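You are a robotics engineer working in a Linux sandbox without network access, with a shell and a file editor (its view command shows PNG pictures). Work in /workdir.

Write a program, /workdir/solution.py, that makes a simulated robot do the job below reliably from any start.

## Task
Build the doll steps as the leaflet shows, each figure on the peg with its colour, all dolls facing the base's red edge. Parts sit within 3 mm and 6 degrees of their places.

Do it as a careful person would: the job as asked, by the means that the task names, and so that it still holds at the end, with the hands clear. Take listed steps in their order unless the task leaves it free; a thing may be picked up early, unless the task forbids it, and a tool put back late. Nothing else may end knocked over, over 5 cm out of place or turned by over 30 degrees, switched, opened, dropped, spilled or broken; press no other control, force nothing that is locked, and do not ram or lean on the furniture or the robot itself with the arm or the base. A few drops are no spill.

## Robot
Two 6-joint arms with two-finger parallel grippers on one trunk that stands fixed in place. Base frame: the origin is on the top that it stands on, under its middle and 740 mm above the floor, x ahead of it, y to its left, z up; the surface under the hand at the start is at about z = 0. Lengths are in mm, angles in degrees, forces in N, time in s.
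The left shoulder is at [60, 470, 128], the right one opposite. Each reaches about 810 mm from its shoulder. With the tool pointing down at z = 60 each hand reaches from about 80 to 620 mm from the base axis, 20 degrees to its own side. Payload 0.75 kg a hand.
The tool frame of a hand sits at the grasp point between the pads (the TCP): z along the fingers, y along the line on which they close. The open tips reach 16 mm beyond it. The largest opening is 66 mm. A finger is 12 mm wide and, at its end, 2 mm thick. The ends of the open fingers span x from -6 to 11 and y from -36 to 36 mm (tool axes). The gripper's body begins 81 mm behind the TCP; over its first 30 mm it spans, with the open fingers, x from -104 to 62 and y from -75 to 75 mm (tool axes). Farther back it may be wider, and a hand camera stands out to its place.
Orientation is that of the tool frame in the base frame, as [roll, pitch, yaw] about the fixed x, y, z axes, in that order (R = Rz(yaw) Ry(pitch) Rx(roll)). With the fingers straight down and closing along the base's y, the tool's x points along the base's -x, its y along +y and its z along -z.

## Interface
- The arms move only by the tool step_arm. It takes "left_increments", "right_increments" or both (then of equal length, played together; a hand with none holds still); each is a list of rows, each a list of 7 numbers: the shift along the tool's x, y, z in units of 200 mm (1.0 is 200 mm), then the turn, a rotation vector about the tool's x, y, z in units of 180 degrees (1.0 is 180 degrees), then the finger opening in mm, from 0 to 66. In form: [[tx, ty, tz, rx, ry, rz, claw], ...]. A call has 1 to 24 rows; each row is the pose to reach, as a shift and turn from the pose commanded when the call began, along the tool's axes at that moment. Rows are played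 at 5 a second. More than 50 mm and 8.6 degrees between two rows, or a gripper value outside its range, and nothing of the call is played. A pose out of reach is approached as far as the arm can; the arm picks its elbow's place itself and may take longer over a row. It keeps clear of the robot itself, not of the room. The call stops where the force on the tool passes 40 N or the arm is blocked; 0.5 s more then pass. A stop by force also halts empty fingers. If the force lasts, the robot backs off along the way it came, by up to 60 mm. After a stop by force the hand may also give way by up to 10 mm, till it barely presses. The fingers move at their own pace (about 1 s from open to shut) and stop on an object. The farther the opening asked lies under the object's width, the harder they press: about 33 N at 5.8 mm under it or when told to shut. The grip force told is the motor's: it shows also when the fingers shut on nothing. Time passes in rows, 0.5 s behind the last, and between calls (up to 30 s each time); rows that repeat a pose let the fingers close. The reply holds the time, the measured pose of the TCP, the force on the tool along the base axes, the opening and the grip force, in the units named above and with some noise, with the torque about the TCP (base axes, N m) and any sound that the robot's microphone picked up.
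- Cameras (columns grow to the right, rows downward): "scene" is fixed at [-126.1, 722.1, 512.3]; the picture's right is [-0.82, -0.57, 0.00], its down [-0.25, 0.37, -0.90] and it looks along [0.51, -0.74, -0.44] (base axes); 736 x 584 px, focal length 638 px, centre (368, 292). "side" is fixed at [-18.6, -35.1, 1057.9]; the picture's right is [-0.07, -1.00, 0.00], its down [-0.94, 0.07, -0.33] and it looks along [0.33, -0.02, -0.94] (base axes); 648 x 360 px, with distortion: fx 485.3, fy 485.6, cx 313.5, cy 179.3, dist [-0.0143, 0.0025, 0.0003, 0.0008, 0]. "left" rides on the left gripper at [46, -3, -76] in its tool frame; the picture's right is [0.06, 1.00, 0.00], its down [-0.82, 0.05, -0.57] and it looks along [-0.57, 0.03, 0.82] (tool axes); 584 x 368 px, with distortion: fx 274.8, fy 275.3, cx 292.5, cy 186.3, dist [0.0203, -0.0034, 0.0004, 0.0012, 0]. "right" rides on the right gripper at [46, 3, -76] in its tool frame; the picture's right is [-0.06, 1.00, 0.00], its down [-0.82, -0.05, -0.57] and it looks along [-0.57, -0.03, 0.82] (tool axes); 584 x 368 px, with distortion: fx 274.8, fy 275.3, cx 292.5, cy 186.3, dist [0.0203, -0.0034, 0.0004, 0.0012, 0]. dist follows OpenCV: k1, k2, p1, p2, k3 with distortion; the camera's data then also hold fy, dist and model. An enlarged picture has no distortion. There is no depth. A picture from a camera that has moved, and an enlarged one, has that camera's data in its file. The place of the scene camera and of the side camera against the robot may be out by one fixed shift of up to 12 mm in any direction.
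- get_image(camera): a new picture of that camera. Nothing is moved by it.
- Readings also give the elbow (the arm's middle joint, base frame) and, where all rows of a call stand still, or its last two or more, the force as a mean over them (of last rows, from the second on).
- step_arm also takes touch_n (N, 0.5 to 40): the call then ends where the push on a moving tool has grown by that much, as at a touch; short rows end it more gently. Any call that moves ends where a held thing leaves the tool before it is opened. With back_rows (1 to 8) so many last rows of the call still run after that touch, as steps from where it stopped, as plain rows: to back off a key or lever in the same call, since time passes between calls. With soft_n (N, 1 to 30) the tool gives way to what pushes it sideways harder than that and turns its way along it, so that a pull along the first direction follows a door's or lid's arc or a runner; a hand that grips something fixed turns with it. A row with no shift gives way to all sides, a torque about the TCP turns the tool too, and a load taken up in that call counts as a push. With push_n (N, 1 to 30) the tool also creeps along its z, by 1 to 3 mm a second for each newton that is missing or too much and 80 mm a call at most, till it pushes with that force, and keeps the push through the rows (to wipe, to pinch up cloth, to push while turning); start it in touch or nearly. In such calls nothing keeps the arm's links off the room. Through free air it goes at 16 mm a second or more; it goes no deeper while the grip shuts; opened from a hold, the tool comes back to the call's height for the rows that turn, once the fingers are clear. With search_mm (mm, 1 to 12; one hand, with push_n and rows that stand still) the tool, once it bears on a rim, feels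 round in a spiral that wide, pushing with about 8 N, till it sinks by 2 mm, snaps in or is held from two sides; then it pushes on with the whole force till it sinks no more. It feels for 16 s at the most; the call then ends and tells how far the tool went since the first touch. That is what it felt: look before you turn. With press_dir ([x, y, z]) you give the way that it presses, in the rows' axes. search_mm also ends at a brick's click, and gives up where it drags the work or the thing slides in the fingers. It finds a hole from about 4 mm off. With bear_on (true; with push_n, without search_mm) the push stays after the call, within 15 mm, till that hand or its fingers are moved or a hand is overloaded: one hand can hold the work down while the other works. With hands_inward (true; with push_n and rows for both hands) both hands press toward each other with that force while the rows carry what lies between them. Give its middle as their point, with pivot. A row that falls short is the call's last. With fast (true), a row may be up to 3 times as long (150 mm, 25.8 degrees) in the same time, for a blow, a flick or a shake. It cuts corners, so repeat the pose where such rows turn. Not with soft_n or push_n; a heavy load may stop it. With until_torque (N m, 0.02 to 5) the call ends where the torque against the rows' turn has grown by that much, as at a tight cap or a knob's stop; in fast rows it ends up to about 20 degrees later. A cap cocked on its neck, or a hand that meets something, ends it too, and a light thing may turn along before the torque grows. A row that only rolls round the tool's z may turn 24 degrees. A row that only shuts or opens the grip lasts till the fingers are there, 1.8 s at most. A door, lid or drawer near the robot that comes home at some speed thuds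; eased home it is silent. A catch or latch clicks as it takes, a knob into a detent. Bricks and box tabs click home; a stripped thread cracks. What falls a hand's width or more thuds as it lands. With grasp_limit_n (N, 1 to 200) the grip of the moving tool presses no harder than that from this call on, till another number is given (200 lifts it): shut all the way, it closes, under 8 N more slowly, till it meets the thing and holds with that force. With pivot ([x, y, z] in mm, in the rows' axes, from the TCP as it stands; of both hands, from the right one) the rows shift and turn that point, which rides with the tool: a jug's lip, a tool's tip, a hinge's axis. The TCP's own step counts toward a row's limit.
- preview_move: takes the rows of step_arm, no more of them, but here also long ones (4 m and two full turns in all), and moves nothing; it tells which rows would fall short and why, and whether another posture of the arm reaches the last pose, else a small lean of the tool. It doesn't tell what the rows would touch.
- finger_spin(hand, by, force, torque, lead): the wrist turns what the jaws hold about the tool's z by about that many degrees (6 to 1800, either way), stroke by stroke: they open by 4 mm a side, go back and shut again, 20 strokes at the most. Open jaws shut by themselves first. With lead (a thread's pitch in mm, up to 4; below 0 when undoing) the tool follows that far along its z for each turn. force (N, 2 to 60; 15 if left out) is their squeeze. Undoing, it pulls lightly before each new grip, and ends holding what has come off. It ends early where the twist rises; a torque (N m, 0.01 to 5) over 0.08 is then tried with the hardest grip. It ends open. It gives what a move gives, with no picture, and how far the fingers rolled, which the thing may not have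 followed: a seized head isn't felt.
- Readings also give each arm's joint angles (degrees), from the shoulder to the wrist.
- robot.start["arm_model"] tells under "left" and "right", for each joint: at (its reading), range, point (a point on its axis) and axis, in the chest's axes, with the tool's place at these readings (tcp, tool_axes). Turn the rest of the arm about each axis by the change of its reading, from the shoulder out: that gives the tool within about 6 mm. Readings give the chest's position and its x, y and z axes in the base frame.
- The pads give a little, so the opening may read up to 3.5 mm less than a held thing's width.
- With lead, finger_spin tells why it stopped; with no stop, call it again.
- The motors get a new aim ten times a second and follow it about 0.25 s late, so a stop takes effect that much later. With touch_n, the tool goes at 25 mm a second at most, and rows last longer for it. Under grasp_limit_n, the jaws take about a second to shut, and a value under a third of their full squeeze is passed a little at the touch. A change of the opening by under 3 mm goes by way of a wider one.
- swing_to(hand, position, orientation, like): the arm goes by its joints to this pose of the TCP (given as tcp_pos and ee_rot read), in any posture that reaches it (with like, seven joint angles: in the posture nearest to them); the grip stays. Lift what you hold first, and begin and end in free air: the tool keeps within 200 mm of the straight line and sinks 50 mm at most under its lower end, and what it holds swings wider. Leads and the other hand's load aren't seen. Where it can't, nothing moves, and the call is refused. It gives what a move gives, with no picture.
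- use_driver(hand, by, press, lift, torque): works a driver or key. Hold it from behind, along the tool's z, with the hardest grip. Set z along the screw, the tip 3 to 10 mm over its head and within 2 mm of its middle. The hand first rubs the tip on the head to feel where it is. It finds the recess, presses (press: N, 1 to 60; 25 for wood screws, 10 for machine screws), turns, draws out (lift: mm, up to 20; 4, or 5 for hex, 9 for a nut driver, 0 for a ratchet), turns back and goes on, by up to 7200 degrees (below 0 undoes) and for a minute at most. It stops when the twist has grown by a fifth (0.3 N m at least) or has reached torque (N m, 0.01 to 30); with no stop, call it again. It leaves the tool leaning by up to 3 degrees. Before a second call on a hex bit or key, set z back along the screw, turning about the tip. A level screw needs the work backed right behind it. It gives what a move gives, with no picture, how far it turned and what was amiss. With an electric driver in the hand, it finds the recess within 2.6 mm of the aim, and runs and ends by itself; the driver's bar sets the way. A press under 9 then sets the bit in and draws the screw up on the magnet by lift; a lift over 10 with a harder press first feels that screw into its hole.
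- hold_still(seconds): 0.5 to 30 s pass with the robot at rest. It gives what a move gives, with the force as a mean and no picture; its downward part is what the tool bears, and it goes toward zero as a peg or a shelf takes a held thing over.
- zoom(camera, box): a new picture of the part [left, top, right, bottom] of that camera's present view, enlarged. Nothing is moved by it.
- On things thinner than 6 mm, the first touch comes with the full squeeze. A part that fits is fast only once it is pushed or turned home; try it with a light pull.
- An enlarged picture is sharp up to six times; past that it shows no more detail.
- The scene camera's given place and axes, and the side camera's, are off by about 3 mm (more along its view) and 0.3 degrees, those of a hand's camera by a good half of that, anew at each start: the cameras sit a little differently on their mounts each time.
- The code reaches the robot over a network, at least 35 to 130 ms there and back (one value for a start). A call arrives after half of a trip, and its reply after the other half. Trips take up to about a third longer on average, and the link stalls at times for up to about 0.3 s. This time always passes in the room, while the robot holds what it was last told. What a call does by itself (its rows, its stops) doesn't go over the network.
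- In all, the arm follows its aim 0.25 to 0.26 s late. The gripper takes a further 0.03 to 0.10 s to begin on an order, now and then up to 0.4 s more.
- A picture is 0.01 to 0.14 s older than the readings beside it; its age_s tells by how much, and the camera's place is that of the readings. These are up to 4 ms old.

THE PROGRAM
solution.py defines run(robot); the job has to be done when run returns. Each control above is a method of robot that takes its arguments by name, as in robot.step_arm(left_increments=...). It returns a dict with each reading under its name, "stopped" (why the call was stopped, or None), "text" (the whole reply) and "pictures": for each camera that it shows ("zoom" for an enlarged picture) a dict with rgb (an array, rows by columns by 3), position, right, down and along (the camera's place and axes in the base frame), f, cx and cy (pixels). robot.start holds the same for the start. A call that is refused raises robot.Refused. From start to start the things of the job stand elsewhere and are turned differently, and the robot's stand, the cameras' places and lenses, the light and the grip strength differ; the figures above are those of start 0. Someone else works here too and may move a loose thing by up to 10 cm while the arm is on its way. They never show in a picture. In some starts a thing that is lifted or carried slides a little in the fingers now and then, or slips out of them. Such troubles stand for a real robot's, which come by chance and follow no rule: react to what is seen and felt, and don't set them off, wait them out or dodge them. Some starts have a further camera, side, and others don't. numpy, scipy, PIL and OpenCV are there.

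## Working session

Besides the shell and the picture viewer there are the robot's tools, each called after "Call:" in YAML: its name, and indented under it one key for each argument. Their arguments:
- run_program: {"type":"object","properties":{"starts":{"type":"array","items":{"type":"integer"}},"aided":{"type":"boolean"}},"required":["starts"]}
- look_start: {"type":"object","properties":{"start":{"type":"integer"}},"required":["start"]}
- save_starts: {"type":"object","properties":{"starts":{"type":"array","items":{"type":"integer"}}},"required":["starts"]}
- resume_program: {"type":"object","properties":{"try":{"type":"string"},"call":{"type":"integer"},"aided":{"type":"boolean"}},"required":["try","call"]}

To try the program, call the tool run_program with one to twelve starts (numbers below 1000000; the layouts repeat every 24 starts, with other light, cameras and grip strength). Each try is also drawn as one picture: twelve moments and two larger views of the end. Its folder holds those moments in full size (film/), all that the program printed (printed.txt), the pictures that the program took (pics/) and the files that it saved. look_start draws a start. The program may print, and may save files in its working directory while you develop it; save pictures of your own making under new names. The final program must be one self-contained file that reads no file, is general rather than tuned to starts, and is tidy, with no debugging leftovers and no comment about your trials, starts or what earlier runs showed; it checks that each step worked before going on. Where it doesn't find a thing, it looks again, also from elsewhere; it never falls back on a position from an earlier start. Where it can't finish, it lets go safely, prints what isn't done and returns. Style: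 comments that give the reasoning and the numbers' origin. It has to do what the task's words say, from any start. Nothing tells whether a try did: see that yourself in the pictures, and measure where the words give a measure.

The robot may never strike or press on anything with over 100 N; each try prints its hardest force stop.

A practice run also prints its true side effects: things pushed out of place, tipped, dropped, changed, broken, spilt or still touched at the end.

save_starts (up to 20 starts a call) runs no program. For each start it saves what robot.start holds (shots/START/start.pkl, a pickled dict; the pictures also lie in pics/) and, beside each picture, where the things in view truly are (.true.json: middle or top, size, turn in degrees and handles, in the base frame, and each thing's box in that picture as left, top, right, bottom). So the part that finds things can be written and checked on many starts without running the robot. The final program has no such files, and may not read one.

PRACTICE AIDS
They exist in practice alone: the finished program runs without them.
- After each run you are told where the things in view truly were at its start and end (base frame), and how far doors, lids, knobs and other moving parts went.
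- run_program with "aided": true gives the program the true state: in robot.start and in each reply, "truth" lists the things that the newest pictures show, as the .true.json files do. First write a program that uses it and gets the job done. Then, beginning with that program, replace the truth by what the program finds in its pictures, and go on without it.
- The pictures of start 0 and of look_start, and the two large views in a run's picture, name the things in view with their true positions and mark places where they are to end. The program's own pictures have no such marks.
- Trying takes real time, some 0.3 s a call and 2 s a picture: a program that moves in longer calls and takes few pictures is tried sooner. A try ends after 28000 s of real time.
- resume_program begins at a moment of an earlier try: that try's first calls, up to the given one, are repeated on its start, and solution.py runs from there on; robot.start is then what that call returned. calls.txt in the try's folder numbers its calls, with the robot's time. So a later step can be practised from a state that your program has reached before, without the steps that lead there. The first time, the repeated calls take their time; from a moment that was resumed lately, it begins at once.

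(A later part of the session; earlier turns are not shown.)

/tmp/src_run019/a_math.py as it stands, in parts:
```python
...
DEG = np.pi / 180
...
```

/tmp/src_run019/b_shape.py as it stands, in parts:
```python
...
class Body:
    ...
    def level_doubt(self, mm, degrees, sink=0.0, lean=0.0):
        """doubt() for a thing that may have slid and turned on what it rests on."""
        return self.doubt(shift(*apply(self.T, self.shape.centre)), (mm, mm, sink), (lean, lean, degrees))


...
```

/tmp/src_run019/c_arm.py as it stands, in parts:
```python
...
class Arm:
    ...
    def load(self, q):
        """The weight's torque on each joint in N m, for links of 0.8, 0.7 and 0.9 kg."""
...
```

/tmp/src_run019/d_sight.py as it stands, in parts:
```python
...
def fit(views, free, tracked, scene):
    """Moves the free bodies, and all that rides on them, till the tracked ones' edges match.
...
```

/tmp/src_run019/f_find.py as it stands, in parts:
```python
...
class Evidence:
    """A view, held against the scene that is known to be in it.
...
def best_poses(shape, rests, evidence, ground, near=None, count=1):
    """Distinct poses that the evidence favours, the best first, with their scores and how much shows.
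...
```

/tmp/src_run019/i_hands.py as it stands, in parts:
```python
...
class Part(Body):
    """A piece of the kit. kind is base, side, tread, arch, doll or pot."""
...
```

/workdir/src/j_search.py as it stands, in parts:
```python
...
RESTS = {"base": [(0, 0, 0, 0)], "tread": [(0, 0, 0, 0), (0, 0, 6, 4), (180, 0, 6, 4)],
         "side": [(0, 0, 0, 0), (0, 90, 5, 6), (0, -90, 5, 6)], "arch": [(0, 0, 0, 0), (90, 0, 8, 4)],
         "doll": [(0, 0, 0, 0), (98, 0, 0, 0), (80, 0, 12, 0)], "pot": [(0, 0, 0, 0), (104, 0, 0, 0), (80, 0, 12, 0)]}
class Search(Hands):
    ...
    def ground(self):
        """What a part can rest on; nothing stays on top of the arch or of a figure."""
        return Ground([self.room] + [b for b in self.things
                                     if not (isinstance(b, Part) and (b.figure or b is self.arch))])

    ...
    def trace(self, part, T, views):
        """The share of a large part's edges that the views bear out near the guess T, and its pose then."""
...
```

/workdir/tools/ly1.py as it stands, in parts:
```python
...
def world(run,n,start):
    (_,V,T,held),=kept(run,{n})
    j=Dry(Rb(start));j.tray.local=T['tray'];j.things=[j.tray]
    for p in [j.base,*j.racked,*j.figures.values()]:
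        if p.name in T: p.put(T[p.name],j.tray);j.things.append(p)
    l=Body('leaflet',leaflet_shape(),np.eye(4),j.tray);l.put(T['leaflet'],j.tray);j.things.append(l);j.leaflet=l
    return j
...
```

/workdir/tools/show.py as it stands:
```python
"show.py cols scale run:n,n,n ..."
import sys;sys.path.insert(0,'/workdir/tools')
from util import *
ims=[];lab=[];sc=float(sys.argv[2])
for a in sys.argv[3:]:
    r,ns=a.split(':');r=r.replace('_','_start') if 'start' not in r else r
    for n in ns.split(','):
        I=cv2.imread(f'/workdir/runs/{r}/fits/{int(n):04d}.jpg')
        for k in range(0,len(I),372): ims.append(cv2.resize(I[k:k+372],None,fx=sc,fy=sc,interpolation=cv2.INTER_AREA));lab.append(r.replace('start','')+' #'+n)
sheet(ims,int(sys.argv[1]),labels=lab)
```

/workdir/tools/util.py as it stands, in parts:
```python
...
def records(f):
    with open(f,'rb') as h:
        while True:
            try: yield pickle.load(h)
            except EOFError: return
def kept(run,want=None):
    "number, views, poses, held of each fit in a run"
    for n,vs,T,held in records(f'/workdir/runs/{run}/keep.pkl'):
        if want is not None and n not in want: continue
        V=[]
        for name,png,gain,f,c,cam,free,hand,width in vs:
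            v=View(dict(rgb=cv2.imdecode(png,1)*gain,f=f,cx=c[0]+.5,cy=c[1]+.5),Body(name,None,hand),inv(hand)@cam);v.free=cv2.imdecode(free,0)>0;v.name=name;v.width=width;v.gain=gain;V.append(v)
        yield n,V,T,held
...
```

```bash
cd /workdir; python3 - <<'EOF'
import sys;sys.path[:0]=['/workdir/tools']
from util import *
s=pickle.load(open('shots/0/start.pkl','rb'))
for j in s['arm_model']['right']['joints'] if 'joints' in s['arm_model']['right'] else [s['arm_model']['right']]: print(j)
X=[]
for run in sorted(glob.glob('/workdir/runs/01[5-9]_*')):
    if not os.path.exists(run+'/plays.pkl'): continue
    for name,aims,q,force,way,held in records(run+'/plays.pkl'):
        if q[2]>154*DEG or aims[:,2].max()>157*DEG: print(run[-11:],name,q/DEG,(q-aims[-1])/DEG,aims[:,2].max()/DEG)
EOF
python3 tools/show.py 3 1 019_48:115,116,119,122,127,128,151,152,154
```

```text
{'at': [49.33, 1.78, 0.0, 74.13, 0.05, 104.75, 49.05], 'range': [[-175.0, 175.0], [-104.0, 70.0], [0.0, 0.0], [2.0, 178.0], [-175.0, 175.0], [-105.0, 126.0], [-175.0, 175.0]], 'point': [[60.0, -470.0, -48.0], [60.0, -470.0, 0.0], [60.0, -470.0, 0.0], [104.9, -417.8, 298.0], [231.3, -270.6, 346.7], [294.5, -197.1, 371.0], [293.6, -197.9, 266.3]], 'axis': [[0.0, 0.0, 1.0], [-0.7585, 0.6517, 0.0], [0.0, 0.0, 0.0], [-0.7585, 0.6517, 0.0], [0.6321, 0.7357, 0.2433], [-0.7586, 0.6515, 0.0009], [-0.0083, -0.0083, -0.9999]], 'slides': [False, False, False, False, False, False, False], 'tcp': [292.9, -198.7, 171.3], 'tool_axes': [[-1.0, -0.0042, 0.0076], [-0.0043, 1.0, -0.0083], [-0.0075, -0.0083, -0.9999]]}
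015_start14 left [ -76.33   33.95   87.68   76.29   53.36 -114.59] [-0.14  0.31  0.85 -0.48 -0.29 -0.01] 161.2149257823513
015_start14 right [ -1.04 -53.16 157.26  23.25  30.65 -29.82] [-1.   -0.36  0.6   1.36  0.68 -1.6 ] 156.65708220847264
015_start14 right [ 24.   -24.65 154.07 -11.78  48.1  -78.28] [-0.18 -0.24  0.33  0.29 -0.29 -0.54] 153.7456811590469
015_start14 right [ 24.04 -24.65 154.09 -11.65  48.07 -78.32] [-0.14 -0.24  0.34  0.42 -0.32 -0.58] 153.7456811590469
015_start14 right [ 24.04 -24.67 154.08 -11.65  48.1  -78.33] [-0.14 -0.26  0.33  0.42 -0.29 -0.59] 153.7456811590469
015_start18 left [ -85.1    -6.78  146.8   108.03   37.38 -144.37] [ 0.42 -0.36  1.11  0.1  -0.51 -0.1 ] 158.09068128671038
015_start18 right [  2.61 -30.67 154.12 -26.2   39.    56.86] [-0.41  0.12 -0.04  0.3  -0.17 -0.82] 154.16574355386925
015_start18 right [  2.69 -30.69 154.23 -25.63  39.07  56.87] [-0.39  0.73 -0.39  0.57  0.19 -1.17] 154.61805942592744
015_start18 right [  1.01 -24.74 155.09 -29.99  32.19  60.3 ] [ 0.19  0.44 -0.26 -0.01 -0.14 -0.03] 155.35002020193087
015_start18 right [  0.69 -25.42 155.75 -29.65  31.9   59.91] [-0.31  1.08 -0.32  0.34 -0.17 -0.39] 156.07426704188686
015_start18 right [  1.02 -25.45 155.87 -30.39  31.85  60.94] [ 0.02  1.05 -0.21 -0.39 -0.22  0.64] 156.07426704188686
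015_start18 right [  1.07 -25.45 155.87 -30.45  31.9   61.12] [ 0.07  1.05 -0.21 -0.45 -0.16  0.82] 156.07426704188686
/015_start5 right [ -34.44  -30.72  154.23   26.76   62.12 -112.51] [-0.59 -0.37  0.08 -0.31  0.46 -0.14] 154.15331209892372
/015_start5 right [ -34.    -30.22  154.6    27.     61.27 -112.57] [-3.71 -3.41 -2.08 -2.51  6.32  0.39] 156.68630671217775
/015_start5 right [ -33.99  -30.15  154.61   26.97   61.3  -112.58] [-4.62 -4.11 -3.04 -3.34  7.19 -0.01] 157.64422675241178
/015_start5 right [ -33.98  -30.17  154.64   26.98   61.28 -112.58] [-4.61 -4.13 -3.   -3.34  7.18  0.  ] 157.6441861790582
/015_start5 right [ -33.97  -30.19  154.68   26.98   61.26 -112.58] [-4.6  -4.15 -2.97 -3.33  7.16  0.  ] 157.64418845918726
/015_start5 right [ -33.99  -30.19  154.7    26.98   61.25 -112.61] [-4.62 -4.15 -2.94 -3.33  7.15 -0.03] 157.64419080015878
/015_start5 right [ -33.89  -30.07  154.68   26.98   61.22 -112.55] [-4.51 -4.03 -2.97 -3.33  7.12  0.06] 157.64406858956892
/015_start5 right [ -33.79  -30.12  154.7    26.99   61.2  -112.46] [-4.42 -4.08 -2.94 -3.32  7.1   0.09] 157.64432243650327
/015_start5 right [ -33.79  -30.1   154.72   27.     61.17 -112.47] [-4.42 -4.06 -2.93 -3.32  7.07 -0.02] 157.64469662567782
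/015_start5 right [ -33.78  -30.13  154.74   27.     61.18 -112.46] [-4.41 -4.1  -2.91 -3.32  7.08  0.02] 157.64463092037388
/015_start5 right [ -33.9   -30.06  154.77   27.11   61.17 -112.66] [-4.53 -4.02 -2.87 -3.2   7.07 -0.21] 157.64469937270255
/015_start5 right [ -33.92  -30.06  154.8    27.11   61.16 -112.69] [-4.55 -4.03 -2.85 -3.2   7.05 -0.03] 157.6438320035481
/015_start5 right [ -33.7   -30.04  154.75   26.98   61.19 -112.51] [-4.33 -4.   -2.89 -3.34  7.08  0.16] 157.6438320035481
/015_start5 right [ -33.7   -30.04  154.75   26.98   61.19 -112.51] [-4.33 -4.   -2.89 -3.34  7.08  0.16] 157.6438320035481
018_start10 left [ -76.83  -36.15  155.57   66.11   16.01 -100.78] [ 0.06  0.2   0.97  1.22 -0.22 -1.71] 161.0191281577377
018_start12 right [ -7.62 -52.38 156.21  26.16  34.87 -35.06] [-0.61  0.27 -0.03  0.27  0.87 -0.59] 156.2452295291806
018_start13 right [ 39.31 -24.09 154.71  37.31  42.31 -88.38] [-0.44  0.24 -0.08 -0.13  0.47 -0.36] 154.78572565378667
018_start13 right [ 39.37 -24.11 154.75  37.18  42.26 -88.25] [-0.38  0.22 -0.03 -0.26  0.43 -0.22] 154.78572565378667
018_start13 right [ 39.37 -24.11 154.75  37.18  42.26 -88.25] [-0.38  0.22 -0.03 -0.26  0.43 -0.22] 154.78572565378667
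018_start17 right [ -21.5   -17.98  156.1    73.63   35.21 -112.56] [-0.26  0.84 -0.07 -0.29  0.51 -0.22] 156.16907389601423
/018_start3 left [ -60.69  -32.43  161.51  142.53   26.25 -165.34] [ 0.32  0.64 -0.12 -0.3   0.08 -0.08] 161.630186715319
/018_start3 left [ -74.82   -7.25  152.38  146.92   29.36 -158.61] [ 0.11  0.17  0.51 -0.55 -0.39  0.19] 162.5667635605522
/018_start3 left [ -77.03   -1.7   114.75   99.2    41.62 -108.92] [ 0.03  0.29  0.76 -0.19 -0.07  0.01] 158.67323217676764
/018_start3 right [   9.98   -4.7   154.2   107.08   41.06 -147.34] [ 0.16 -0.23  0.07 -0.29 -0.45  0.12] 154.13040661212588
/018_start3 right [  10.     -2.37  154.49  110.41   42.02 -151.24] [ 0.17 -0.07  0.03  0.5  -0.38 -0.3 ] 154.4656261776606
/018_start3 right [   9.7    -2.07  154.55  109.62   42.48 -151.04] [-0.13  0.24  0.08 -0.3   0.08 -0.11] 154.4656261776606
/018_start3 right [  -2.82  -14.52  157.86   88.95   47.28 -136.73] [ 0.18  1.01 -0.24 -0.05 -0.31 -0.14] 158.10546886003635
/018_start8 left [ -75.86  -15.21  157.92  132.31   32.95 -154.9 ] [-0.58  0.48  1.07 -0.89  0.9  -0.15] 159.48035025796554
/018_start8 left [ -79.78  -10.7   156.25  147.68   29.76 -160.62] [-0.24  0.16  0.65 -0.61 -0.07  0.2 ] 156.32638044683546
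/018_start8 left [-23.43 -26.74 119.18  27.93  84.94 -42.16] [-0.38  0.59  1.07  0.25 -0.32 -0.11] 158.67899339252557
/018_start8 left [ -87.07  -18.06  160.13  123.77   52.5  -127.48] [-0.27  0.02  1.05 -0.37  0.39 -0.02] 161.6095473212601
/018_start8 left [ -79.31  -11.01  156.29  147.83   29.56 -160.3 ] [-0.01  0.09  0.66 -0.17 -0.11  0.23] 158.30776481667206
/018_start8 left [-78.09   4.66 115.33  86.65  42.42 -94.08] [ 0.06  0.13  1.04 -0.02  0.07  0.12] 159.76338213510235
019_start48 left [ -66.45  -16.22  156.72  137.73   22.72 -149.39] [-0.23  0.24  0.87 -0.53  0.2   0.24] 159.1920607432639
019_start48 right [  15.93  -29.63  156.12   53.9    64.58 -115.98] [ 0.23  0.55  0.01 -0.39  0.09 -0.47] 156.10842408817547
019_start48 right [  15.89  -29.79  156.29   53.96   64.47 -115.9 ] [ 0.2   0.38  0.18 -0.33 -0.02 -0.39] 156.10842408817547
019_start48 right [  15.73  -29.74  156.22   53.95   64.52 -115.44] [ 0.12 -0.32  1.03 -0.03 -0.48  0.08] 155.33312138872157
019_start48 right [  17.18  -29.1   156.03   54.5    63.36 -115.49] [ 0.17  0.33 -0.04 -0.52  0.01 -0.09] 156.0612432176881
019_start48 right [ 36.93 -47.2  154.6   30.44  34.54 -39.5 ] [-0.13  0.48 -0.03 -0.12  0.52 -0.24] 154.6317783679092
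019_start48 right [ 37.01 -47.36 154.68  30.29  34.43 -39.3 ] [-0.05  0.32  0.05 -0.27  0.41 -0.04] 154.6317783679092
019_start48 right [  71.53  -14.68  156.99 -106.59   28.46  -64.58] [-0.16  0.05  0.09  0.33 -0.07  0.06] 156.8987483190321
019_start48 right [  67.33   -5.25  154.69 -125.45   29.94  -47.83] [ 0.42 -0.    0.68  0.65 -0.26 -0.24] 155.78144445731454
019_start49 left [ -63.28  -30.65  161.1   145.64   26.94 -165.69] [ 0.17  0.48  0.01  0.69 -0.05 -0.82] 161.09126294206848
019_start49 left [ -77.26   -5.51  150.83  149.76   30.43 -157.73] [ 0.08  0.25  0.77  0.06 -0.16 -0.21] 162.01149551943757
019_start49 right [ -0.97 -47.63 155.94 -13.7   52.5   43.7 ] [-0.54  0.38  0.12  0.39 -0.01 -0.72] 155.81814695552745
019_start49 right [ -4.43 -39.67 158.91 -15.72  41.31  44.35] [ 0.15 -0.08  0.05  0.16  0.38 -0.15] 158.8645314540196
019_start49 right [ -6.75 -33.26 160.29 -17.98  33.39  46.02] [ 0.   -0.02 -0.09  0.57  0.5  -0.31] 160.38088886385708
019_start49 right [ -6.82 -33.24 160.53 -18.61  33.    46.33] [-0.07  0.    0.15 -0.06  0.11 -0.01] 160.38088886385708
019_start49 right [ -6.78 -33.24 160.54 -18.63  33.02  46.39] [-0.02 -0.    0.15 -0.09  0.12  0.06] 160.38088886385708
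019_start49 right [ -6.88 -39.53 155.65 -13.93  43.62  40.51] [ 0.09  0.61  0.79 -0.3   0.04  0.57] 159.09093116491366
019_start49 right [ 49.36 -50.59 156.8   17.3   51.78 -30.4 ] [-0.21  0.39  0.1   0.08  0.24 -0.53] 156.7008723490006
019_start49 right [ 52.62 -42.67 160.02  18.2   40.29 -29.53] [ 0.   -0.35  0.21 -0.3   0.32  0.51] 159.80833331815236
019_start49 right [ 54.08 -35.79 161.45  20.59  31.96 -31.94] [-0.29 -0.1   0.1   0.06  0.29 -0.53] 161.34490677580573
019_start49 right [ 54.26 -35.79 161.48  20.33  31.94 -31.48] [-0.12 -0.1   0.14 -0.19  0.27 -0.07] 161.34490677580573
019_start49 right [ 54.26 -35.79 161.48  20.33  31.94 -31.48] [-0.12 -0.1   0.14 -0.19  0.27 -0.07] 161.34490677580573
019_start49 right [ 54.16 -42.07 156.6   16.4   42.58 -26.43] [ 0.15  0.51  0.94 -0.06 -0.32  0.24] 160.00292674855837
019_start52 right [-16.45 -40.58 154.95  20.55  40.69 -47.65] [-0.1   0.27 -0.09 -0.28  0.13 -0.03] 155.03821980647024
019_start52 right [-16.49 -39.71 156.38  21.93  38.62 -49.45] [-0.14  0.17 -0.06  0.01  0.23 -0.35] 156.44830718593622
019_start52 right [-11.91 -30.81 157.94  26.76  27.59 -52.71] [-0.03 -0.01 -0.03 -0.59  0.26  0.39] 157.969081999496
019_start52 right [ -9.96 -23.45 158.15  36.42  20.64 -62.  ] [-0.15  0.52 -0.14  0.79  0.01 -1.35] 158.28119816098686
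019_start52 right [-10.09 -24.1  158.36  35.58  20.7  -60.98] [-0.16  0.82 -0.15  0.74  0.17 -1.02] 158.51373640059344
019_start52 right [-10.25 -24.2  158.49  35.87  20.78 -61.65] [-0.32  0.72 -0.02  1.03  0.25 -1.69] 158.51373640059344
019_start52 right [-10.26 -24.23 158.51  35.86  20.79 -61.65] [-0.33  0.7  -0.01  1.03  0.26 -1.69] 158.51373640059344
019_start52 right [-10.77 -31.37 154.35  22.65  30.29 -47.34] [-0.57  0.58  0.78  0.69  0.17 -1.05] 157.20103202125867
019_start52 right [ 35.44 -49.21 159.34 -46.47  38.52  59.76] [ 0.28  0.12  0.04  0.25  0.22 -0.08] 159.3063078323782
019_start52 right [ 54.44 -53.15 157.07   2.43  33.06 -11.78] [ 0.27 -0.14  0.02 -0.72  0.46  0.95] 157.04700351341748
019_start53 left [ -81.27  -10.23  162.24  118.64   58.74 -167.75] [-0.56  0.73  0.61 -0.9   0.69 -0.04] 164.73891228941696
019_start53 left [ -80.22   -6.42  151.28  146.44   30.37 -157.91] [-0.35  0.6   0.7  -1.08  0.51  0.42] 159.87099945058802
019_start57 left [ -67.13  -17.3   157.53  138.65   24.29 -145.56] [ 0.06  0.58  0.91  0.5   0.29 -0.65] 160.1495291562078
019_start57 left [ -81.51   -2.45  115.27  102.01   41.03 -106.49] [ 0.13 -0.37  1.29 -0.27 -0.3   0.4 ] 159.28528522317794
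019_start57 right [ 36.62 -45.91 157.61 -22.59  49.28  46.02] [ 0.55 -0.31  0.15 -0.03  0.65  0.6 ] 157.45515395160632
019_start57 right [ 33.61 -40.63 159.6  -24.07  41.52  46.23] [ 0.52 -0.33  0.08 -0.13  0.76  0.3 ] 159.52276434847886
019_start57 right [ 33.54 -39.77 159.01 -23.59  41.67  45.31] [-0.43 -0.47  0.68  0.62  0.24 -0.95] 158.32912184219433
019_start57 right [ 33.76 -39.61 158.9  -24.17  41.73  46.06] [-0.21 -0.32  0.58  0.04  0.31 -0.2 ] 158.32912184219433
019_start57 right [ 33.77 -39.58 158.87 -24.17  41.75  46.07] [-0.2  -0.29  0.54  0.04  0.32 -0.19] 158.32912184219433
019_start57 right [ 34.09 -44.68 153.61 -20.99  51.2   41.32] [ 0.09  0.07  1.   -0.03 -0.04  0.11] 157.29750310091939
019_start57 right [ 36.06 -47.47 155.75  21.16  57.32 -67.35] [ 0.92  0.08  0.18 -0.73 -0.24  1.14] 155.56905020402272
019_start57 right [ 40.47 -40.6  159.16  23.43  46.71 -68.04] [-0.13 -0.44  0.12 -0.47  0.54  0.37] 159.03930075753624
019_start57 right [ 40.33 -39.66 158.85  23.55  46.72 -68.37] [-0.17 -0.3   0.97  0.03  0.09 -0.35] 157.88132616653195
019_start57 right [ 43.79 -34.73 161.14  26.02  38.42 -69.13] [-0.18 -0.35  0.26 -0.64  0.34  0.62] 160.8759966877343
019_start57 right [ 44.06 -33.98 160.81  26.34  38.43 -69.72] [-0.36 -0.18  0.97  0.24  0.1  -0.61] 159.840263161664
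019_start57 right [ 44.1  -33.84 160.69  26.34  38.4  -69.69] [-0.32 -0.04  0.85  0.25  0.06 -0.59] 159.840263161664
019_start57 right [ 44.01 -33.87 160.71  26.52  38.4  -69.89] [-0.41 -0.07  0.87  0.42  0.06 -0.79] 159.840263161664
019_start57 right [ 44.31 -40.14 155.77  21.41  48.49 -62.99] [ 0.05  0.49  0.77 -0.09  0.02 -0.3 ] 159.26992432886647
019_start57 right [ 24.99 -32.95 155.74 -32.18  50.02  82.24] [ 0.11  0.16  0.2   0.18 -0.21 -0.15] 155.53553445870355
019_start57 right [ 21.52 -27.97 157.67 -35.7   42.77  84.44] [ 0.14  0.29  0.26 -0.32 -0.22  0.56] 157.40459889409368
019_start57 right [ 21.45 -27.89 157.66 -35.47  42.79  84.23] [ 0.07  0.37  0.26 -0.09 -0.19  0.36] 157.40459889409368
019_start57 right [ 21.45 -27.89 157.66 -35.47  42.79  84.23] [ 0.07  0.37  0.26 -0.09 -0.19  0.36] 157.40459889409368
019_start57 right [ 81.58 -45.54 157.32 -12.6   22.89  10.43] [ 0.02  0.28  0.02  0.24  0.38 -0.33] 157.30909825731257
019_start58 left [-80.95 -26.   150.35  64.39  17.17 -74.02] [ 0.97 -0.3   0.84 -2.04 -0.66  2.44] 159.15517671167413
019_start58 left [ -76.82  -33.76  154.49   68.22   16.15 -102.6 ] [ 0.46  0.2   0.92  0.64 -0.4  -0.9 ] 160.5115542285857
019_start58 right [ 33.33 -26.73 157.26 -50.89  42.07 -84.21] [-0.2  -1.06 -0.91  1.86  1.49 -2.31] 158.16775792907814
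019_start58 right [ 31.21 -25.02 157.28 -52.84  39.92 -83.07] [  3.12  -9.29  -1.15  14.04   6.38 -15.09] 158.42642809971656
019_start58 right [ 31.4  -24.93 157.2  -52.97  40.08 -82.89] [0.17 0.38 0.32 0.03 0.18 0.15] 156.88074219317784
019_start58 right [ 44.13 -36.83 154.08 -42.06  57.71 -88.57] [ 0.5   0.54  1.03 -0.38  0.05  0.86] 156.15901058720908
019_start58 right [ 34.03 -25.29 157.07 -51.4   42.37 -81.26] [-0.51 -0.55 -0.46  1.21  0.46 -1.4 ] 157.53207392538866
019_start58 right [ 31.8  -23.54 157.2  -53.84  39.72 -80.15] [  3.71  -7.83  -1.27  13.06   6.16 -12.04] 158.4713487478615
019_start58 right [ 31.93 -23.51 157.18 -53.97  39.85 -80.01] [0.11 0.33 0.37 0.02 0.14 0.11] 156.8060185918954
019_start58 right [ 43.71 -35.98 154.34 -42.17  56.85 -87.1 ] [-0.3   0.07  1.21 -0.05 -0.29  0.02] 156.16513221661847
019_start58 right [ 33.19 -25.8  157.15 -50.85  41.51 -83.54] [ 0.   -0.32 -0.54  0.79  0.67 -0.86] 157.68661033853658
019_start58 right [ 33.21 -25.76 157.23 -50.96  41.39 -83.47] [  5.24 -10.01  -1.2   15.67   7.98 -15.04] 158.429417685712
019_start58 right [ 33.32 -25.75 157.19 -50.92  41.51 -83.49] [ 0.09  0.3   0.36  0.2   0.14 -0.05] 156.8282185307096
019_start64 left [ -64.39  -16.77  156.79  141.45   21.11 -153.13] [ 1.   -0.73  0.88  0.68 -1.32 -0.25] 159.6846378490477
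019_start64 right [ 49.36 -47.55 155.36  15.3   28.72 -21.8 ] [ 0.2   0.31  0.08  0.01 -0.35 -0.11] 155.27211662141843
019_start64 right [ -8.04 -53.26 156.68  27.04  37.42 -39.46] [-0.66  0.41 -0.26  0.11  0.86 -0.78] 156.94530286723395
019_start66 left [ -62.91  -29.67  161.04  142.79   25.01 -164.41] [-0.34  0.64  0.26 -1.17  0.65  0.65] 160.7868799997133
019_start66 left [ -76.3    -4.75  149.86  148.29   27.71 -159.  ] [-0.02  0.28  0.87 -0.33  0.05 -0.24] 161.70714276480604
019_start66 right [  3.07 -30.67 154.17 -25.97  39.44  56.3 ] [ 0.42 -0.27 -0.03  0.21  0.61 -0.05] 154.19564648817368
019_start66 right [  1.07 -24.72 155.35 -30.    32.34  59.72] [ 0.58  0.06 -0.02 -0.34  0.36  0.7 ] 155.36301733901124
019_start66 right [  0.29 -24.91 155.37 -28.81  32.3   58.13] [ 0.03  0.86  0.44  0.4   0.04 -0.37] 154.93501583089568
019_start66 right [  0.15 -25.14 155.37 -28.93  32.2   58.23] [-0.11  0.63  0.43  0.28 -0.05 -0.26] 154.93501583089568
019_start66 right [  0.15 -25.14 155.34 -28.91  32.22  58.21] [-0.11  0.63  0.41  0.3  -0.03 -0.29] 154.93501583089568
019_start66 right [  57.57   -8.76  155.75 -108.95   44.13  143.96] [-0.11  0.32 -0.01 -0.33 -0.53  0.46] 155.76234416138337
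019_start66 right [  58.08   -2.41  156.73 -114.57   47.64  153.52] [ 0.11 -0.08  0.03  0.59 -0.33  0.01] 156.69720550276793
019_start66 right [  57.89   -0.2   157.11 -117.67   48.98  156.99] [ 0.17 -0.29  0.17 -0.4  -0.13  0.25] 156.94344778700437
019_start66 right [  57.78   -0.23  157.16 -117.91   48.91  157.06] [ 0.06 -0.33  0.22 -0.64 -0.2   0.33] 156.94344778700437
019_start66 right [ 71.78 -12.63 161.11 -97.67  52.41 144.55] [-0.54  0.92 -0.05 -0.62 -0.66  0.46] 161.16056920412595
019_start66 right [ 31.67 -20.02 135.9   -0.19  38.4   -1.68] [ 0.09  0.57  1.   -0.14  0.    0.03] 159.71067504181977
019_start71 left [ -68.27  -31.93  162.23  138.57   24.04 -165.97] [ 0.25  0.53  0.02 -0.44 -0.16  0.3 ] 162.21081758777757
019_start71 left [ -81.88   -7.32  151.94  140.15   28.66 -151.51] [-0.09 -0.19  0.92 -0.47 -0.25 -0.03] 160.44832189035813
```

View /workdir/view/a.png

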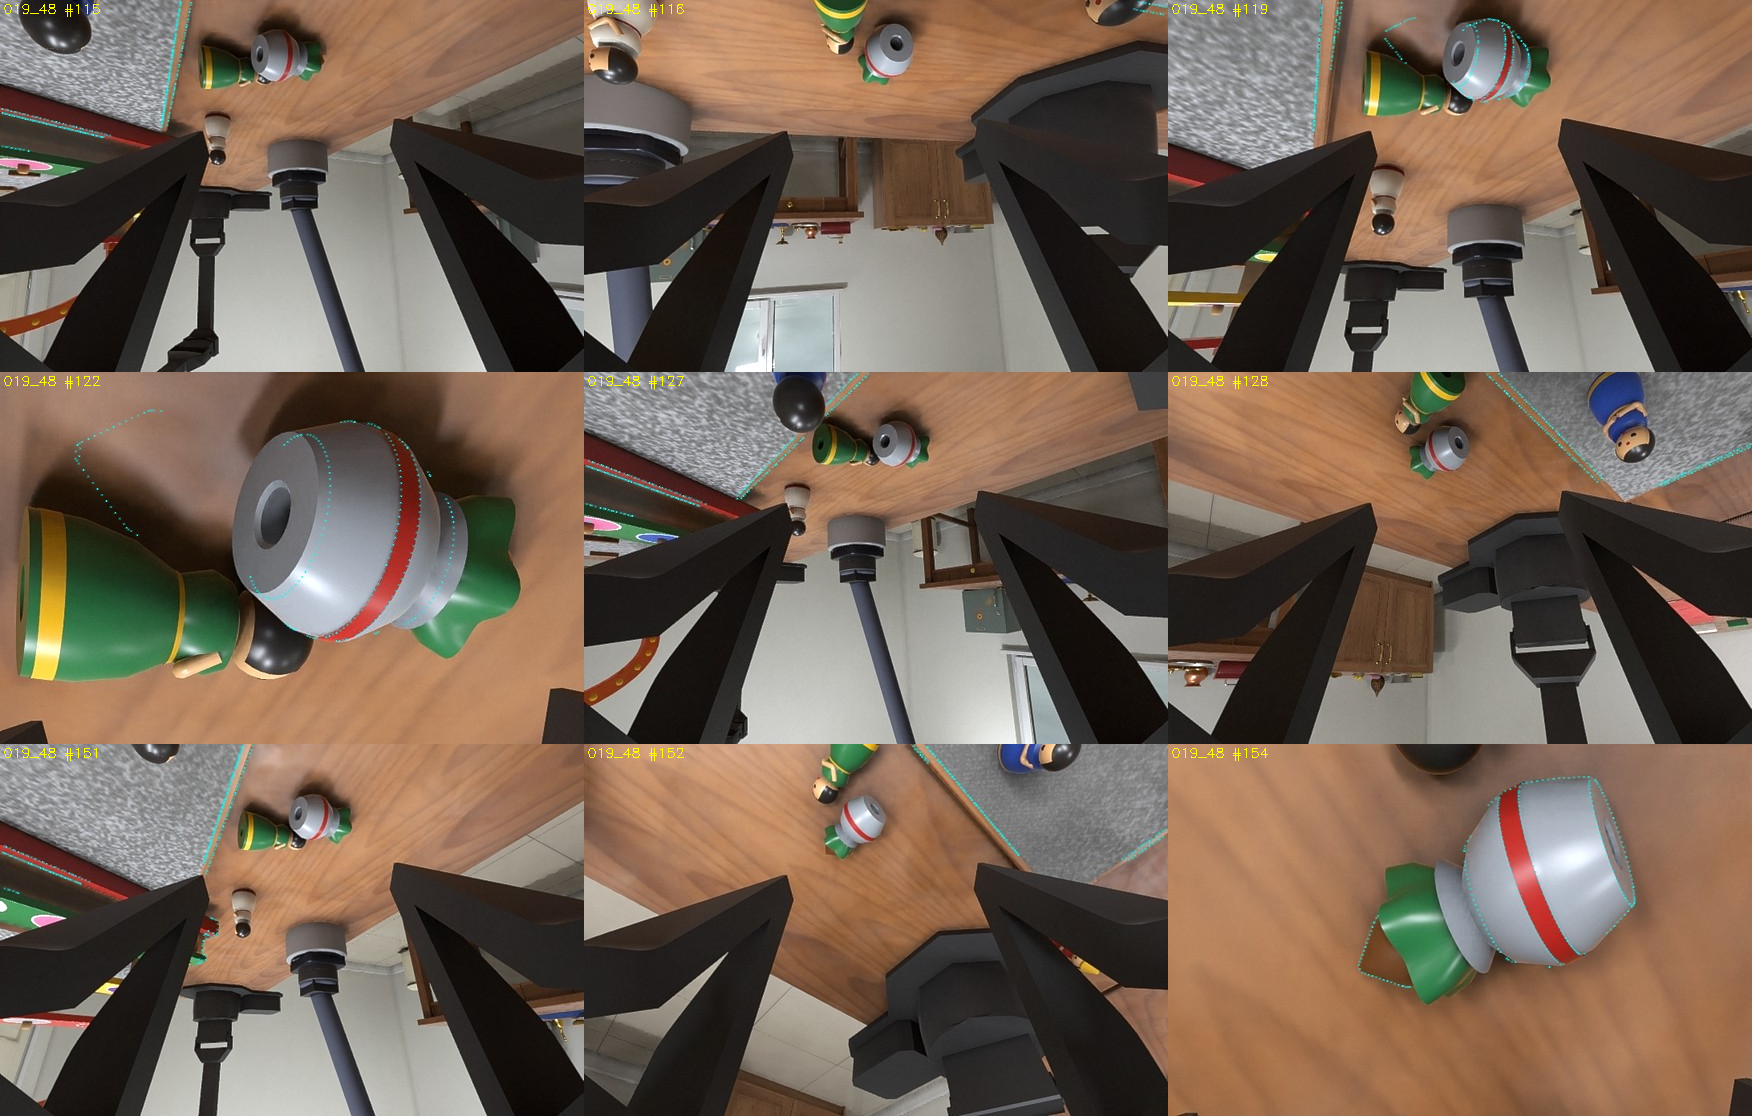

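```bash
cd /workdir/tools; cat ly1.py; cat ff2.py; cat fakerobot.py; cat p2.sh; cat ts6.py
```

```text
from dry2 import *
def world(run,n,start):
    (_,V,T,held),=kept(run,{n})
    j=Dry(Rb(start));j.tray.local=T['tray'];j.things=[j.tray]
    for p in [j.base,*j.racked,*j.figures.values()]:
        if p.name in T: p.put(T[p.name],j.tray);j.things.append(p)
    l=Body('leaflet',leaflet_shape(),np.eye(4),j.tray);l.put(T['leaflet'],j.tray);j.things.append(l);j.leaflet=l
    return j
if __name__=='__main__':
  for n in (71,73,77):
    j=world('018_start10',n,10);d=j.figures[ORANGE]
    print(d.T[:3,3],d.T[:3,2],'leaflet',apply(j.leaflet.T,[(215,0,0),(215,0,100)]))
    spin = np.arctan2(-d.T[2, 0], d.T[2, 1]) + np.pi
    for h,w in((6,30),(9,30),(14,28),(31,21),(50,19)):
        res=[]
        for aside,tilt,roll,short,extra in product((0,-15,15,-30,30),(52,44,62,90,115,130,140),(0,np.pi),(6,9,12),(20,13,8)):
            T=d.T@flat(0,0,0,spin+aside*DEG)@down((0,0,h),90,tilt)@flat(0,0,-short,roll)
            for a in j.arms:
                if T[2,2]<-.5: res.append((round(j.fits(a,d,T,w+extra),1),a.name,aside,tilt,round(roll),short,extra))
        res.sort(reverse=True);print(h,[tuple(map(lambda x:x if isinstance(x,str) else float(x),r)) for r in res[:3]])
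from ff import *
import f_find
CASES=[('5','pink',265),('5','pink',282),('14','purple',497),('18','pink',301),('18','orange',439),('18','green',509),('18','white',567)]
if not os.path.exists('/tmp/ff2.pkl'):
    D=[]
    for r,c,n in CASES:
        K=list(kept('015_start'+r,{n-1,n,n+1}));D.append((r,c,n,K[1][1]+K[2][1],K[2][2],K[0][2][c+' doll']))
    pickle.dump(D,open('/tmp/ff2.pkl','wb'))
ims=[]
for r,c,n,V,T,true in pickle.load(open('/tmp/ff2.pkl','rb')):
    W=Search(Fake(pickle.load(open('/workdir/shots/0/start.pkl','rb'))));W.tray.local=T['tray'];name=c+' doll'
    P={p.name:p for p in [W.base,*W.racked,*W.figures.values()]};W.things=[W.tray]
    for k,t in T.items():
        if k in P and k!=name: P[k].put(t,W.tray);W.things.append(P[k])
        elif k=='leaflet': W.things.append(Body(k,leaflet_shape(),t))
    p=P[name];G=W.ground();p.put(true,W.tray);fit(V,{p:p.level_doubt(3,0)},[p],W.things+[p]);true=p.T;o=[]
    for fills in(False,True):
        E=[Evidence(v,[W.room,*W.things],fills) for v in V]
        s=np.sum([e.score(p.shape,true[None,:3,:3],true[None,:3,3]) for e in E],0)[:,0]
        b=best_poses(p.shape,RESTS['doll'],E,G,(true[:3,3],140))[0]
        o+=[s,'best %.2f/%.2f off %.0f'%(b[1],b[2],np.linalg.norm((b[0]-true)[:3,3]))]
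    print(r,c,true[:3,3],'rest z %.1f'%G.rest(p.shape,true[None,:3,:3],true[None,:2,3])[0,2],*o)
    u=V[0].project(apply(inv(V[0].camera),p.middle)).astype(int);I=cv2.copyMakeBorder(bgr(V[0]),50,50,50,50,0);ims.append(cv2.resize(I[max(u[1],0):u[1]+100,max(u[0],0):u[0]+100],None,fx=3,fy=3))
sheet(ims,4)
"kinematic stand-in to catch plain errors offline"
from util import *
class Kin:
    def __init__(s,n):
        s.start=pickle.load(open(f'/workdir/shots/{n%24}/start.pkl','rb'));s.r=dict(s.start);s.r['stopped']=None;s.r['text']='';s.rows=0;s.calls=0
        s.A={h:Arm(s,h) for h in('left','right')}
    def put(s,h,T):
        s.cmd=getattr(s,'cmd',{});s.cmd[h]=T;a=s.A[h];q=a.joints(T);T=a.links(q+a.lag(q))[2]
        s.r[h+'_tcp_pos']=T[:3,3];s.r[h+'_ee_rot']=Rotation.from_matrix(T[:3,:3]).as_euler('xyz',degrees=True);return s.r
    def swing_to(s,hand,position,orientation): return s.put(hand,pose(Rotation.from_euler('xyz',orientation,degrees=True).as_matrix(),position))
    def step_arm(s,**k):
        (h,rows),=k.items();h=h.split('_')[0];s.rows+=len(rows);s.calls+=1
        s.r[h+'_grip_width']=rows[-1][6] or s.want
        return s.put(h,s.cmd[h]@small(np.array(rows[-1][:6])*np.repeat([200,np.pi],3)))
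    def zoom(s,camera,box): return dict(pictures=dict(zoom=dict(rgb=np.full((372,584,3),100,'uint8'),f=280.,cx=293.,cy=188.)))
#!/bin/bash
# run a script on the recorded starts, two at a time
cd /workdir/tools; export OMP_NUM_THREADS=1; (python3 $1 24 26 29 31 > /tmp/a.txt 2>&1 &  python3 $1 32 37 38 45 > /tmp/b.txt 2>&1; wait); cat /tmp/a.txt /tmp/b.txt
from ts import *
for n in map(int,sys.argv[1:]):
    W,V,truth,_=pickle.load(open(f'/tmp/sv{n}.pkl','rb'))
    for v in V: v.rgb=v.rgb.astype('float32');v.gain=W.eyes.gain[v.arm]
    L=[];j_search.TRACE=lambda *a:L.append(a);t=time.time()
    for k,p in W.figures.items(): p.shape=shape_of(p.name)
    W.find(list(W.figures.values()),V);S={a[1]:a for a in L if a[0]=='found'};o=[]
    for p in W.figures.values():
        a=S[p.name];e=np.linalg.norm(a[2]-truth[p.name][0]);tl=truth[p.name][1]
        o.append('%s %.1f/%.1f e%.0f%s%s'%(p.name[:3],a[4],a[4]/(a[5]+1e-9),e,' t%.0f/%.0f'%(a[3],tl) if tl or a[3]>1 else '',' <<<<<' if e>10 else ''))
    print(n,'%.0fs'%(time.time()-t),' | '.join(o))
```

```bash
cd /workdir/tools; cat > lp.py <<'EOF'
"lying figures: replays each seek's find with several guesses"
from ly1 import *
import j_search
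def cases(run):
    L=[l.split() for l in open(f'/workdir/runs/{run}/trace.txt') if len(l.split())>1]
    fits=[]
    for i,w in enumerate(L):
        if w[1]=='fit': fits.append(int(w[2][1:]))
        if w[1]=='found' and fits[-1]>45 and (w[2]=='pot' or w[3]=='doll') and L[i-1][1]=='fit':
            yield 'pot' if w[2]=='pot' else w[2]+' doll',fits[-1]
for run in sys.argv[1:]:
  for name,n in cases(run):
    j=world(run,n+1,0);p=[f for f in j.figures.values() if f.name==name][0]
    if p in j.things: j.things.remove(p)
    was=p.middle
    V=sum([k[1] for k in kept(run,{n-1,n})],[])
    E=[Evidence(v,[j.room,*j.things]) for v in V];t=time.time()
    G=best_poses(p.shape,RESTS[p.kind],E,j.ground(),(was,140),5);o=[]
    for T,s,sh in G:
        b=Part(p.name,p.kind,p.shape);b.local=T
        for mm,deg in ((3,6),(1.5,3)):
            r=fit(V,{b:b.level_doubt(mm,deg*(not b.upright),mm/2*(not b.upright),deg*(not b.upright))},[b],[b,*j.things])
        o.append('%.2f %d/%.2f d%.0f t%.0f'%(s,r.seen[b],r.support[b],np.linalg.norm(b.middle-was),np.arccos(b.T[2,2].clip(-1,1))/DEG))
    print(run[-2:],n,name[:5],' | '.join(o),'%.1fs'%(time.time()-t),flush=True)
EOF
export OMP_NUM_THREADS=1; (python3 lp.py 019_start48 019_start49 019_start52 > /tmp/a.txt 2>&1 & python3 lp.py 019_start58 019_start57 019_start66 019_start71 > /tmp/b.txt 2>&1; wait); cat /tmp/a.txt /tmp/b.txt | cut -c1-190
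```

```text
48 116 pot 0.89 91/0.38 d2 t99 | 0.83 87/0.34 d3 t81 | 0.79 93/0.25 d16 t105 | 0.68 104/0.71 d12 t81 | 0.67 101/0.91 d25 t103 0.7s
48 128 pot 0.91 80/0.35 d5 t83 | 0.87 85/0.93 d22 t103 | 0.75 91/0.43 d9 t76 | 0.66 91/0.57 d13 t85 | 0.66 91/0.40 d11 t91 0.6s
48 136 pot 0.84 91/0.29 d3 t102 | 0.76 89/0.43 d13 t101 | 0.69 93/0.32 d9 t97 | 0.69 86/0.92 d21 t103 | 0.57 96/0.24 d15 t98 0.6s
48 144 pot 0.91 80/0.31 d5 t82 | 0.85 83/0.55 d10 t95 | 0.75 91/0.32 d8 t100 | 0.70 87/0.45 d19 t107 | 0.55 96/0.29 d14 t103 0.6s
48 152 pot 0.95 99/0.93 d1 t104 | 0.75 90/0.31 d23 t103 | 0.70 94/0.27 d26 t76 | 0.68 82/0.34 d22 t77 | 0.66 91/0.59 d31 t78 0.6s
48 161 pot -0.07 14/0.00 d139 t104 | -0.08 13/0.15 d137 t0 | -0.21 14/0.00 d141 t0 | -0.23 10/0.00 d139 t104 | -0.24 26/0.12 d137 t122 0.5s
48 162 pot -0.07 7/0.00 d141 t104 | -0.09 5/0.20 d142 t105 | -0.10 15/0.07 d138 t0 | -0.14 12/0.00 d140 t0 | -0.17 3/0.33 d140 t103 0.5s
48 163 pot 0.47 17/0.35 d156 t0 | 0.31 18/0.28 d141 t0 | 0.30 17/0.41 d152 t0 | 0.28 86/0.94 d1 t104 | 0.27 86/0.93 d1 t101 0.5s
48 209 green 1.04 95/0.92 d0 t98 | 0.57 81/0.44 d11 t74 | 0.52 93/0.30 d23 t83 | 0.44 95/0.29 d21 t98 | 0.43 54/0.50 d25 t0 0.6s
48 219 green 1.00 113/0.90 d1 t98 | 0.50 84/0.23 d28 t0 | 0.50 112/0.34 d10 t83 | 0.49 81/0.31 d28 t0 | 0.44 117/0.33 d16 t71 0.6s
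49 149 pot -10.00 85/0.09 d308 t0 | -10.00 82/0.13 d313 t0 | -10.00 56/0.32 d413 t0 | -10.00 15/0.40 d368 t0 | -10.00 45/0.11 d278 t0 0.6s
49 150 pot 0.61 18/0.00 d119 t66 | 0.58 20/0.05 d112 t0 | 0.58 18/0.06 d148 t0 | 0.57 19/0.00 d101 t0 | 0.54 21/0.10 d149 t105 0.5s
49 158 pot -0.02 7/0.00 d118 t109 | -0.03 10/0.00 d96 t99 | -0.04 8/0.00 d127 t102 | -0.06 12/0.33 d112 t75 | -0.12 14/0.07 d101 t104 0.5s
49 159 pot 0.44 20/0.55 d3 t72 | 0.37 32/0.78 d8 t106 | 0.36 32/0.59 d13 t106 | 0.32 33/0.67 d13 t92 | 0.20 32/0.41 d17 t87 0.5s
49 167 pot 0.47 95/0.49 d5 t94 | 0.27 98/0.51 d8 t90 | 0.21 90/0.90 d2 t104 | -0.11 102/0.35 d18 t107 | -0.14 20/0.10 d136 t0 0.6s
49 171 pot 0.40 98/0.89 d1 t105 | 0.21 82/0.46 d13 t86 | 0.14 78/0.35 d10 t111 | 0.08 8/0.38 d127 t0 | 0.08 76/0.38 d26 t69 0.6s
49 197 orang 0.68 106/0.62 d13 t101 | 0.58 87/0.31 d10 t93 | 0.54 86/0.26 d13 t93 | 0.53 78/0.27 d18 t88 | 0.51 97/0.29 d5 t106 0.6s
49 209 orang 0.82 97/0.96 d2 t98 | 0.56 105/0.32 d9 t96 | 0.44 96/0.31 d26 t96 | 0.44 104/0.25 d12 t74 | 0.35 97/0.23 d28 t98 0.6s
52 61 orang 1.01 91/0.91 d1 t98 | 0.80 93/0.87 d3 t98 | 0.79 91/0.56 d2 t91 | 0.65 80/0.30 d20 t80 | 0.56 75/0.36 d27 t102 0.5s
52 202 orang 1.01 92/0.93 d1 t98 | 0.45 85/0.36 d7 t90 | 0.34 92/0.33 d28 t100 | 0.27 65/0.26 d18 t0 | 0.23 62/0.29 d18 t0 0.5s
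52 212 orang 0.85 101/0.93 d1 t98 | 0.47 100/0.36 d11 t76 | 0.34 70/0.23 d26 t56 | 0.22 83/0.28 d18 t0 | 0.22 107/0.34 d22 t84 0.6s
52 222 orang 0.95 93/0.96 d1 t99 | 0.37 62/0.35 d18 t0 | 0.37 94/0.35 d17 t84 | 0.30 51/0.27 d19 t0 0.5s
52 232 orang 1.04 94/0.97 d1 t99 | 0.60 99/0.47 d7 t94 | 0.43 70/0.40 d13 t67 | 0.41 100/0.25 d16 t99 | 0.38 58/0.38 d18 t0 0.6s
52 242 orang 0.78 97/0.98 d1 t99 | 0.36 59/0.47 d18 t0 | 0.35 54/0.39 d18 t0 | 0.25 58/0.45 d18 t0 | 0.24 54/0.48 d18 t0 0.5s
52 252 orang 0.74 95/0.99 d1 t99 | 0.61 82/0.72 d9 t81 | 0.31 81/0.40 d15 t89 | 0.26 60/0.42 d18 t0 | 0.23 56/0.43 d18 t0 0.6s
52 262 orang 0.75 97/0.97 d1 t99 | 0.34 58/0.48 d18 t0 | 0.31 57/0.42 d18 t0 | 0.27 59/0.49 d18 t0 | 0.23 91/0.20 d19 t99 0.6s
52 272 orang 0.67 97/0.97 d1 t99 | 0.51 83/0.64 d11 t78 | 0.49 58/0.53 d19 t50 | 0.37 56/0.48 d18 t0 | 0.21 47/0.43 d18 t0 0.6s
52 282 orang 0.80 95/0.99 d1 t99 | 0.71 83/0.70 d9 t81 | 0.53 67/0.58 d17 t52 | 0.38 56/0.45 d18 t0 | 0.34 54/0.50 d18 t0 0.6s
52 292 orang 1.00 106/0.94 d1 t98 | 0.37 88/0.33 d27 t74 | 0.32 92/0.29 d19 t0 | 0.26 103/0.26 d14 t100 | 0.25 84/0.26 d19 t0 0.6s
52 302 orang 1.07 105/0.95 d1 t98 | 0.49 96/0.30 d20 t90 | 0.47 89/0.28 d22 t77 | 0.40 106/0.25 d23 t99 | 0.33 82/0.26 d19 t0 0.6s
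52 312 orang 0.72 97/0.97 d1 t99 | 0.47 54/0.52 d21 t42 | 0.42 54/0.39 d18 t0 | 0.33 57/0.35 d18 t0 | 0.31 58/0.48 d18 t0 0.5s
52 322 orang 0.82 106/0.94 d3 t98 | 0.46 89/0.30 d10 t85 | 0.40 91/0.23 d20 t83 | 0.32 83/0.29 d24 t86 | 0.26 89/0.31 d23 t76 0.6s
52 332 orang 1.02 106/0.93 d1 t98 | 0.77 102/0.44 d4 t98 | 0.39 93/0.26 d19 t90 | 0.35 89/0.40 d24 t79 | 0.31 100/0.15 d23 t102 0.6s
52 368 white 1.03 104/0.98 d0 t98 | 0.37 81/0.25 d15 t90 | 0.31 101/0.41 d18 t94 | 0.31 112/0.26 d20 t103 | 0.30 98/0.31 d22 t90 0.6s
52 409 blue  1.28 62/0.98 d1 t0 | 1.25 66/0.98 d0 t0 | 1.17 60/0.97 d1 t0 | 0.64 93/0.39 d8 t45 | 0.56 87/0.26 d2 t48 0.6s
52 444 orang 0.83 107/0.98 d1 t98 | 0.37 92/0.22 d19 t80 | 0.30 92/0.25 d20 t100 | 0.28 110/0.17 d11 t109 | 0.27 100/0.25 d17 t92 0.6s
52 456 orang 0.81 99/0.95 d1 t98 | 0.32 106/0.37 d14 t99 | 0.25 81/0.49 d31 t101 | 0.12 100/0.41 d27 t81 | 0.11 88/0.44 d34 t86 0.6s
58 67 orang 0.96 81/0.94 d2 t99 | 0.57 89/0.22 d12 t69 | 0.43 72/0.35 d23 t0 | 0.43 70/0.34 d22 t0 | 0.38 63/0.24 d24 t98 0.6s
58 208 pot 0.71 76/0.76 d1 t0 | 0.64 81/0.73 d1 t0 | 0.60 73/0.71 d1 t0 | 0.32 19/0.58 d87 t90 | 0.28 79/0.35 d11 t35 0.6s
58 231 orang 1.02 86/0.93 d2 t99 | 0.48 101/0.20 d21 t101 | 0.47 94/0.22 d23 t94 | 0.45 100/0.21 d23 t96 0.5s
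58 238 orang 0.81 106/0.95 d1 t99 | 0.41 103/0.29 d24 t88 | 0.39 100/0.30 d25 t102 | 0.31 79/0.18 d20 t0 | 0.29 79/0.15 d23 t0 0.6s
58 245 orang 0.88 89/0.96 d1 t98 | 0.58 98/0.68 d5 t89 | 0.40 107/0.21 d21 t70 | 0.36 100/0.34 d18 t96 | 0.33 81/0.26 d23 t0 0.6s
58 252 orang 0.83 92/0.97 d2 t98 | 0.45 106/0.32 d19 t91 | 0.40 106/0.26 d20 t86 | 0.35 80/0.28 d22 t0 | 0.25 108/0.35 d5 t94 0.6s
57 215 yello 0.59 105/0.92 d3 t99 | 0.53 100/0.40 d7 t78 | 0.47 102/0.26 d6 t91 | 0.44 79/0.47 d25 t0 | 0.41 86/0.40 d26 t89 0.6s
57 225 yello 0.97 98/0.96 d4 t98 | 0.55 101/0.22 d26 t92 | 0.43 72/0.28 d22 t0 | 0.38 95/0.28 d16 t81 | 0.38 79/0.24 d20 t0 0.6s
66 224 yello 1.05 96/0.77 d4 t95 | 0.71 87/0.30 d21 t78 | 0.71 87/0.28 d20 t95 | 0.58 93/0.22 d24 t99 | 0.51 96/0.25 d19 t93 0.6s
66 234 yello 0.77 76/0.49 d21 t72 | 0.76 103/0.83 d2 t96 | 0.73 107/0.63 d9 t101 | 0.70 88/0.38 d22 t78 | 0.67 97/0.70 d6 t87 0.6s
71 190 white 0.92 106/0.98 d1 t98 | 0.69 98/0.72 d14 t73 | 0.68 104/0.83 d4 t89 | 0.56 107/0.33 d8 t92 | 0.38 98/0.45 d10 t88 0.6s
```

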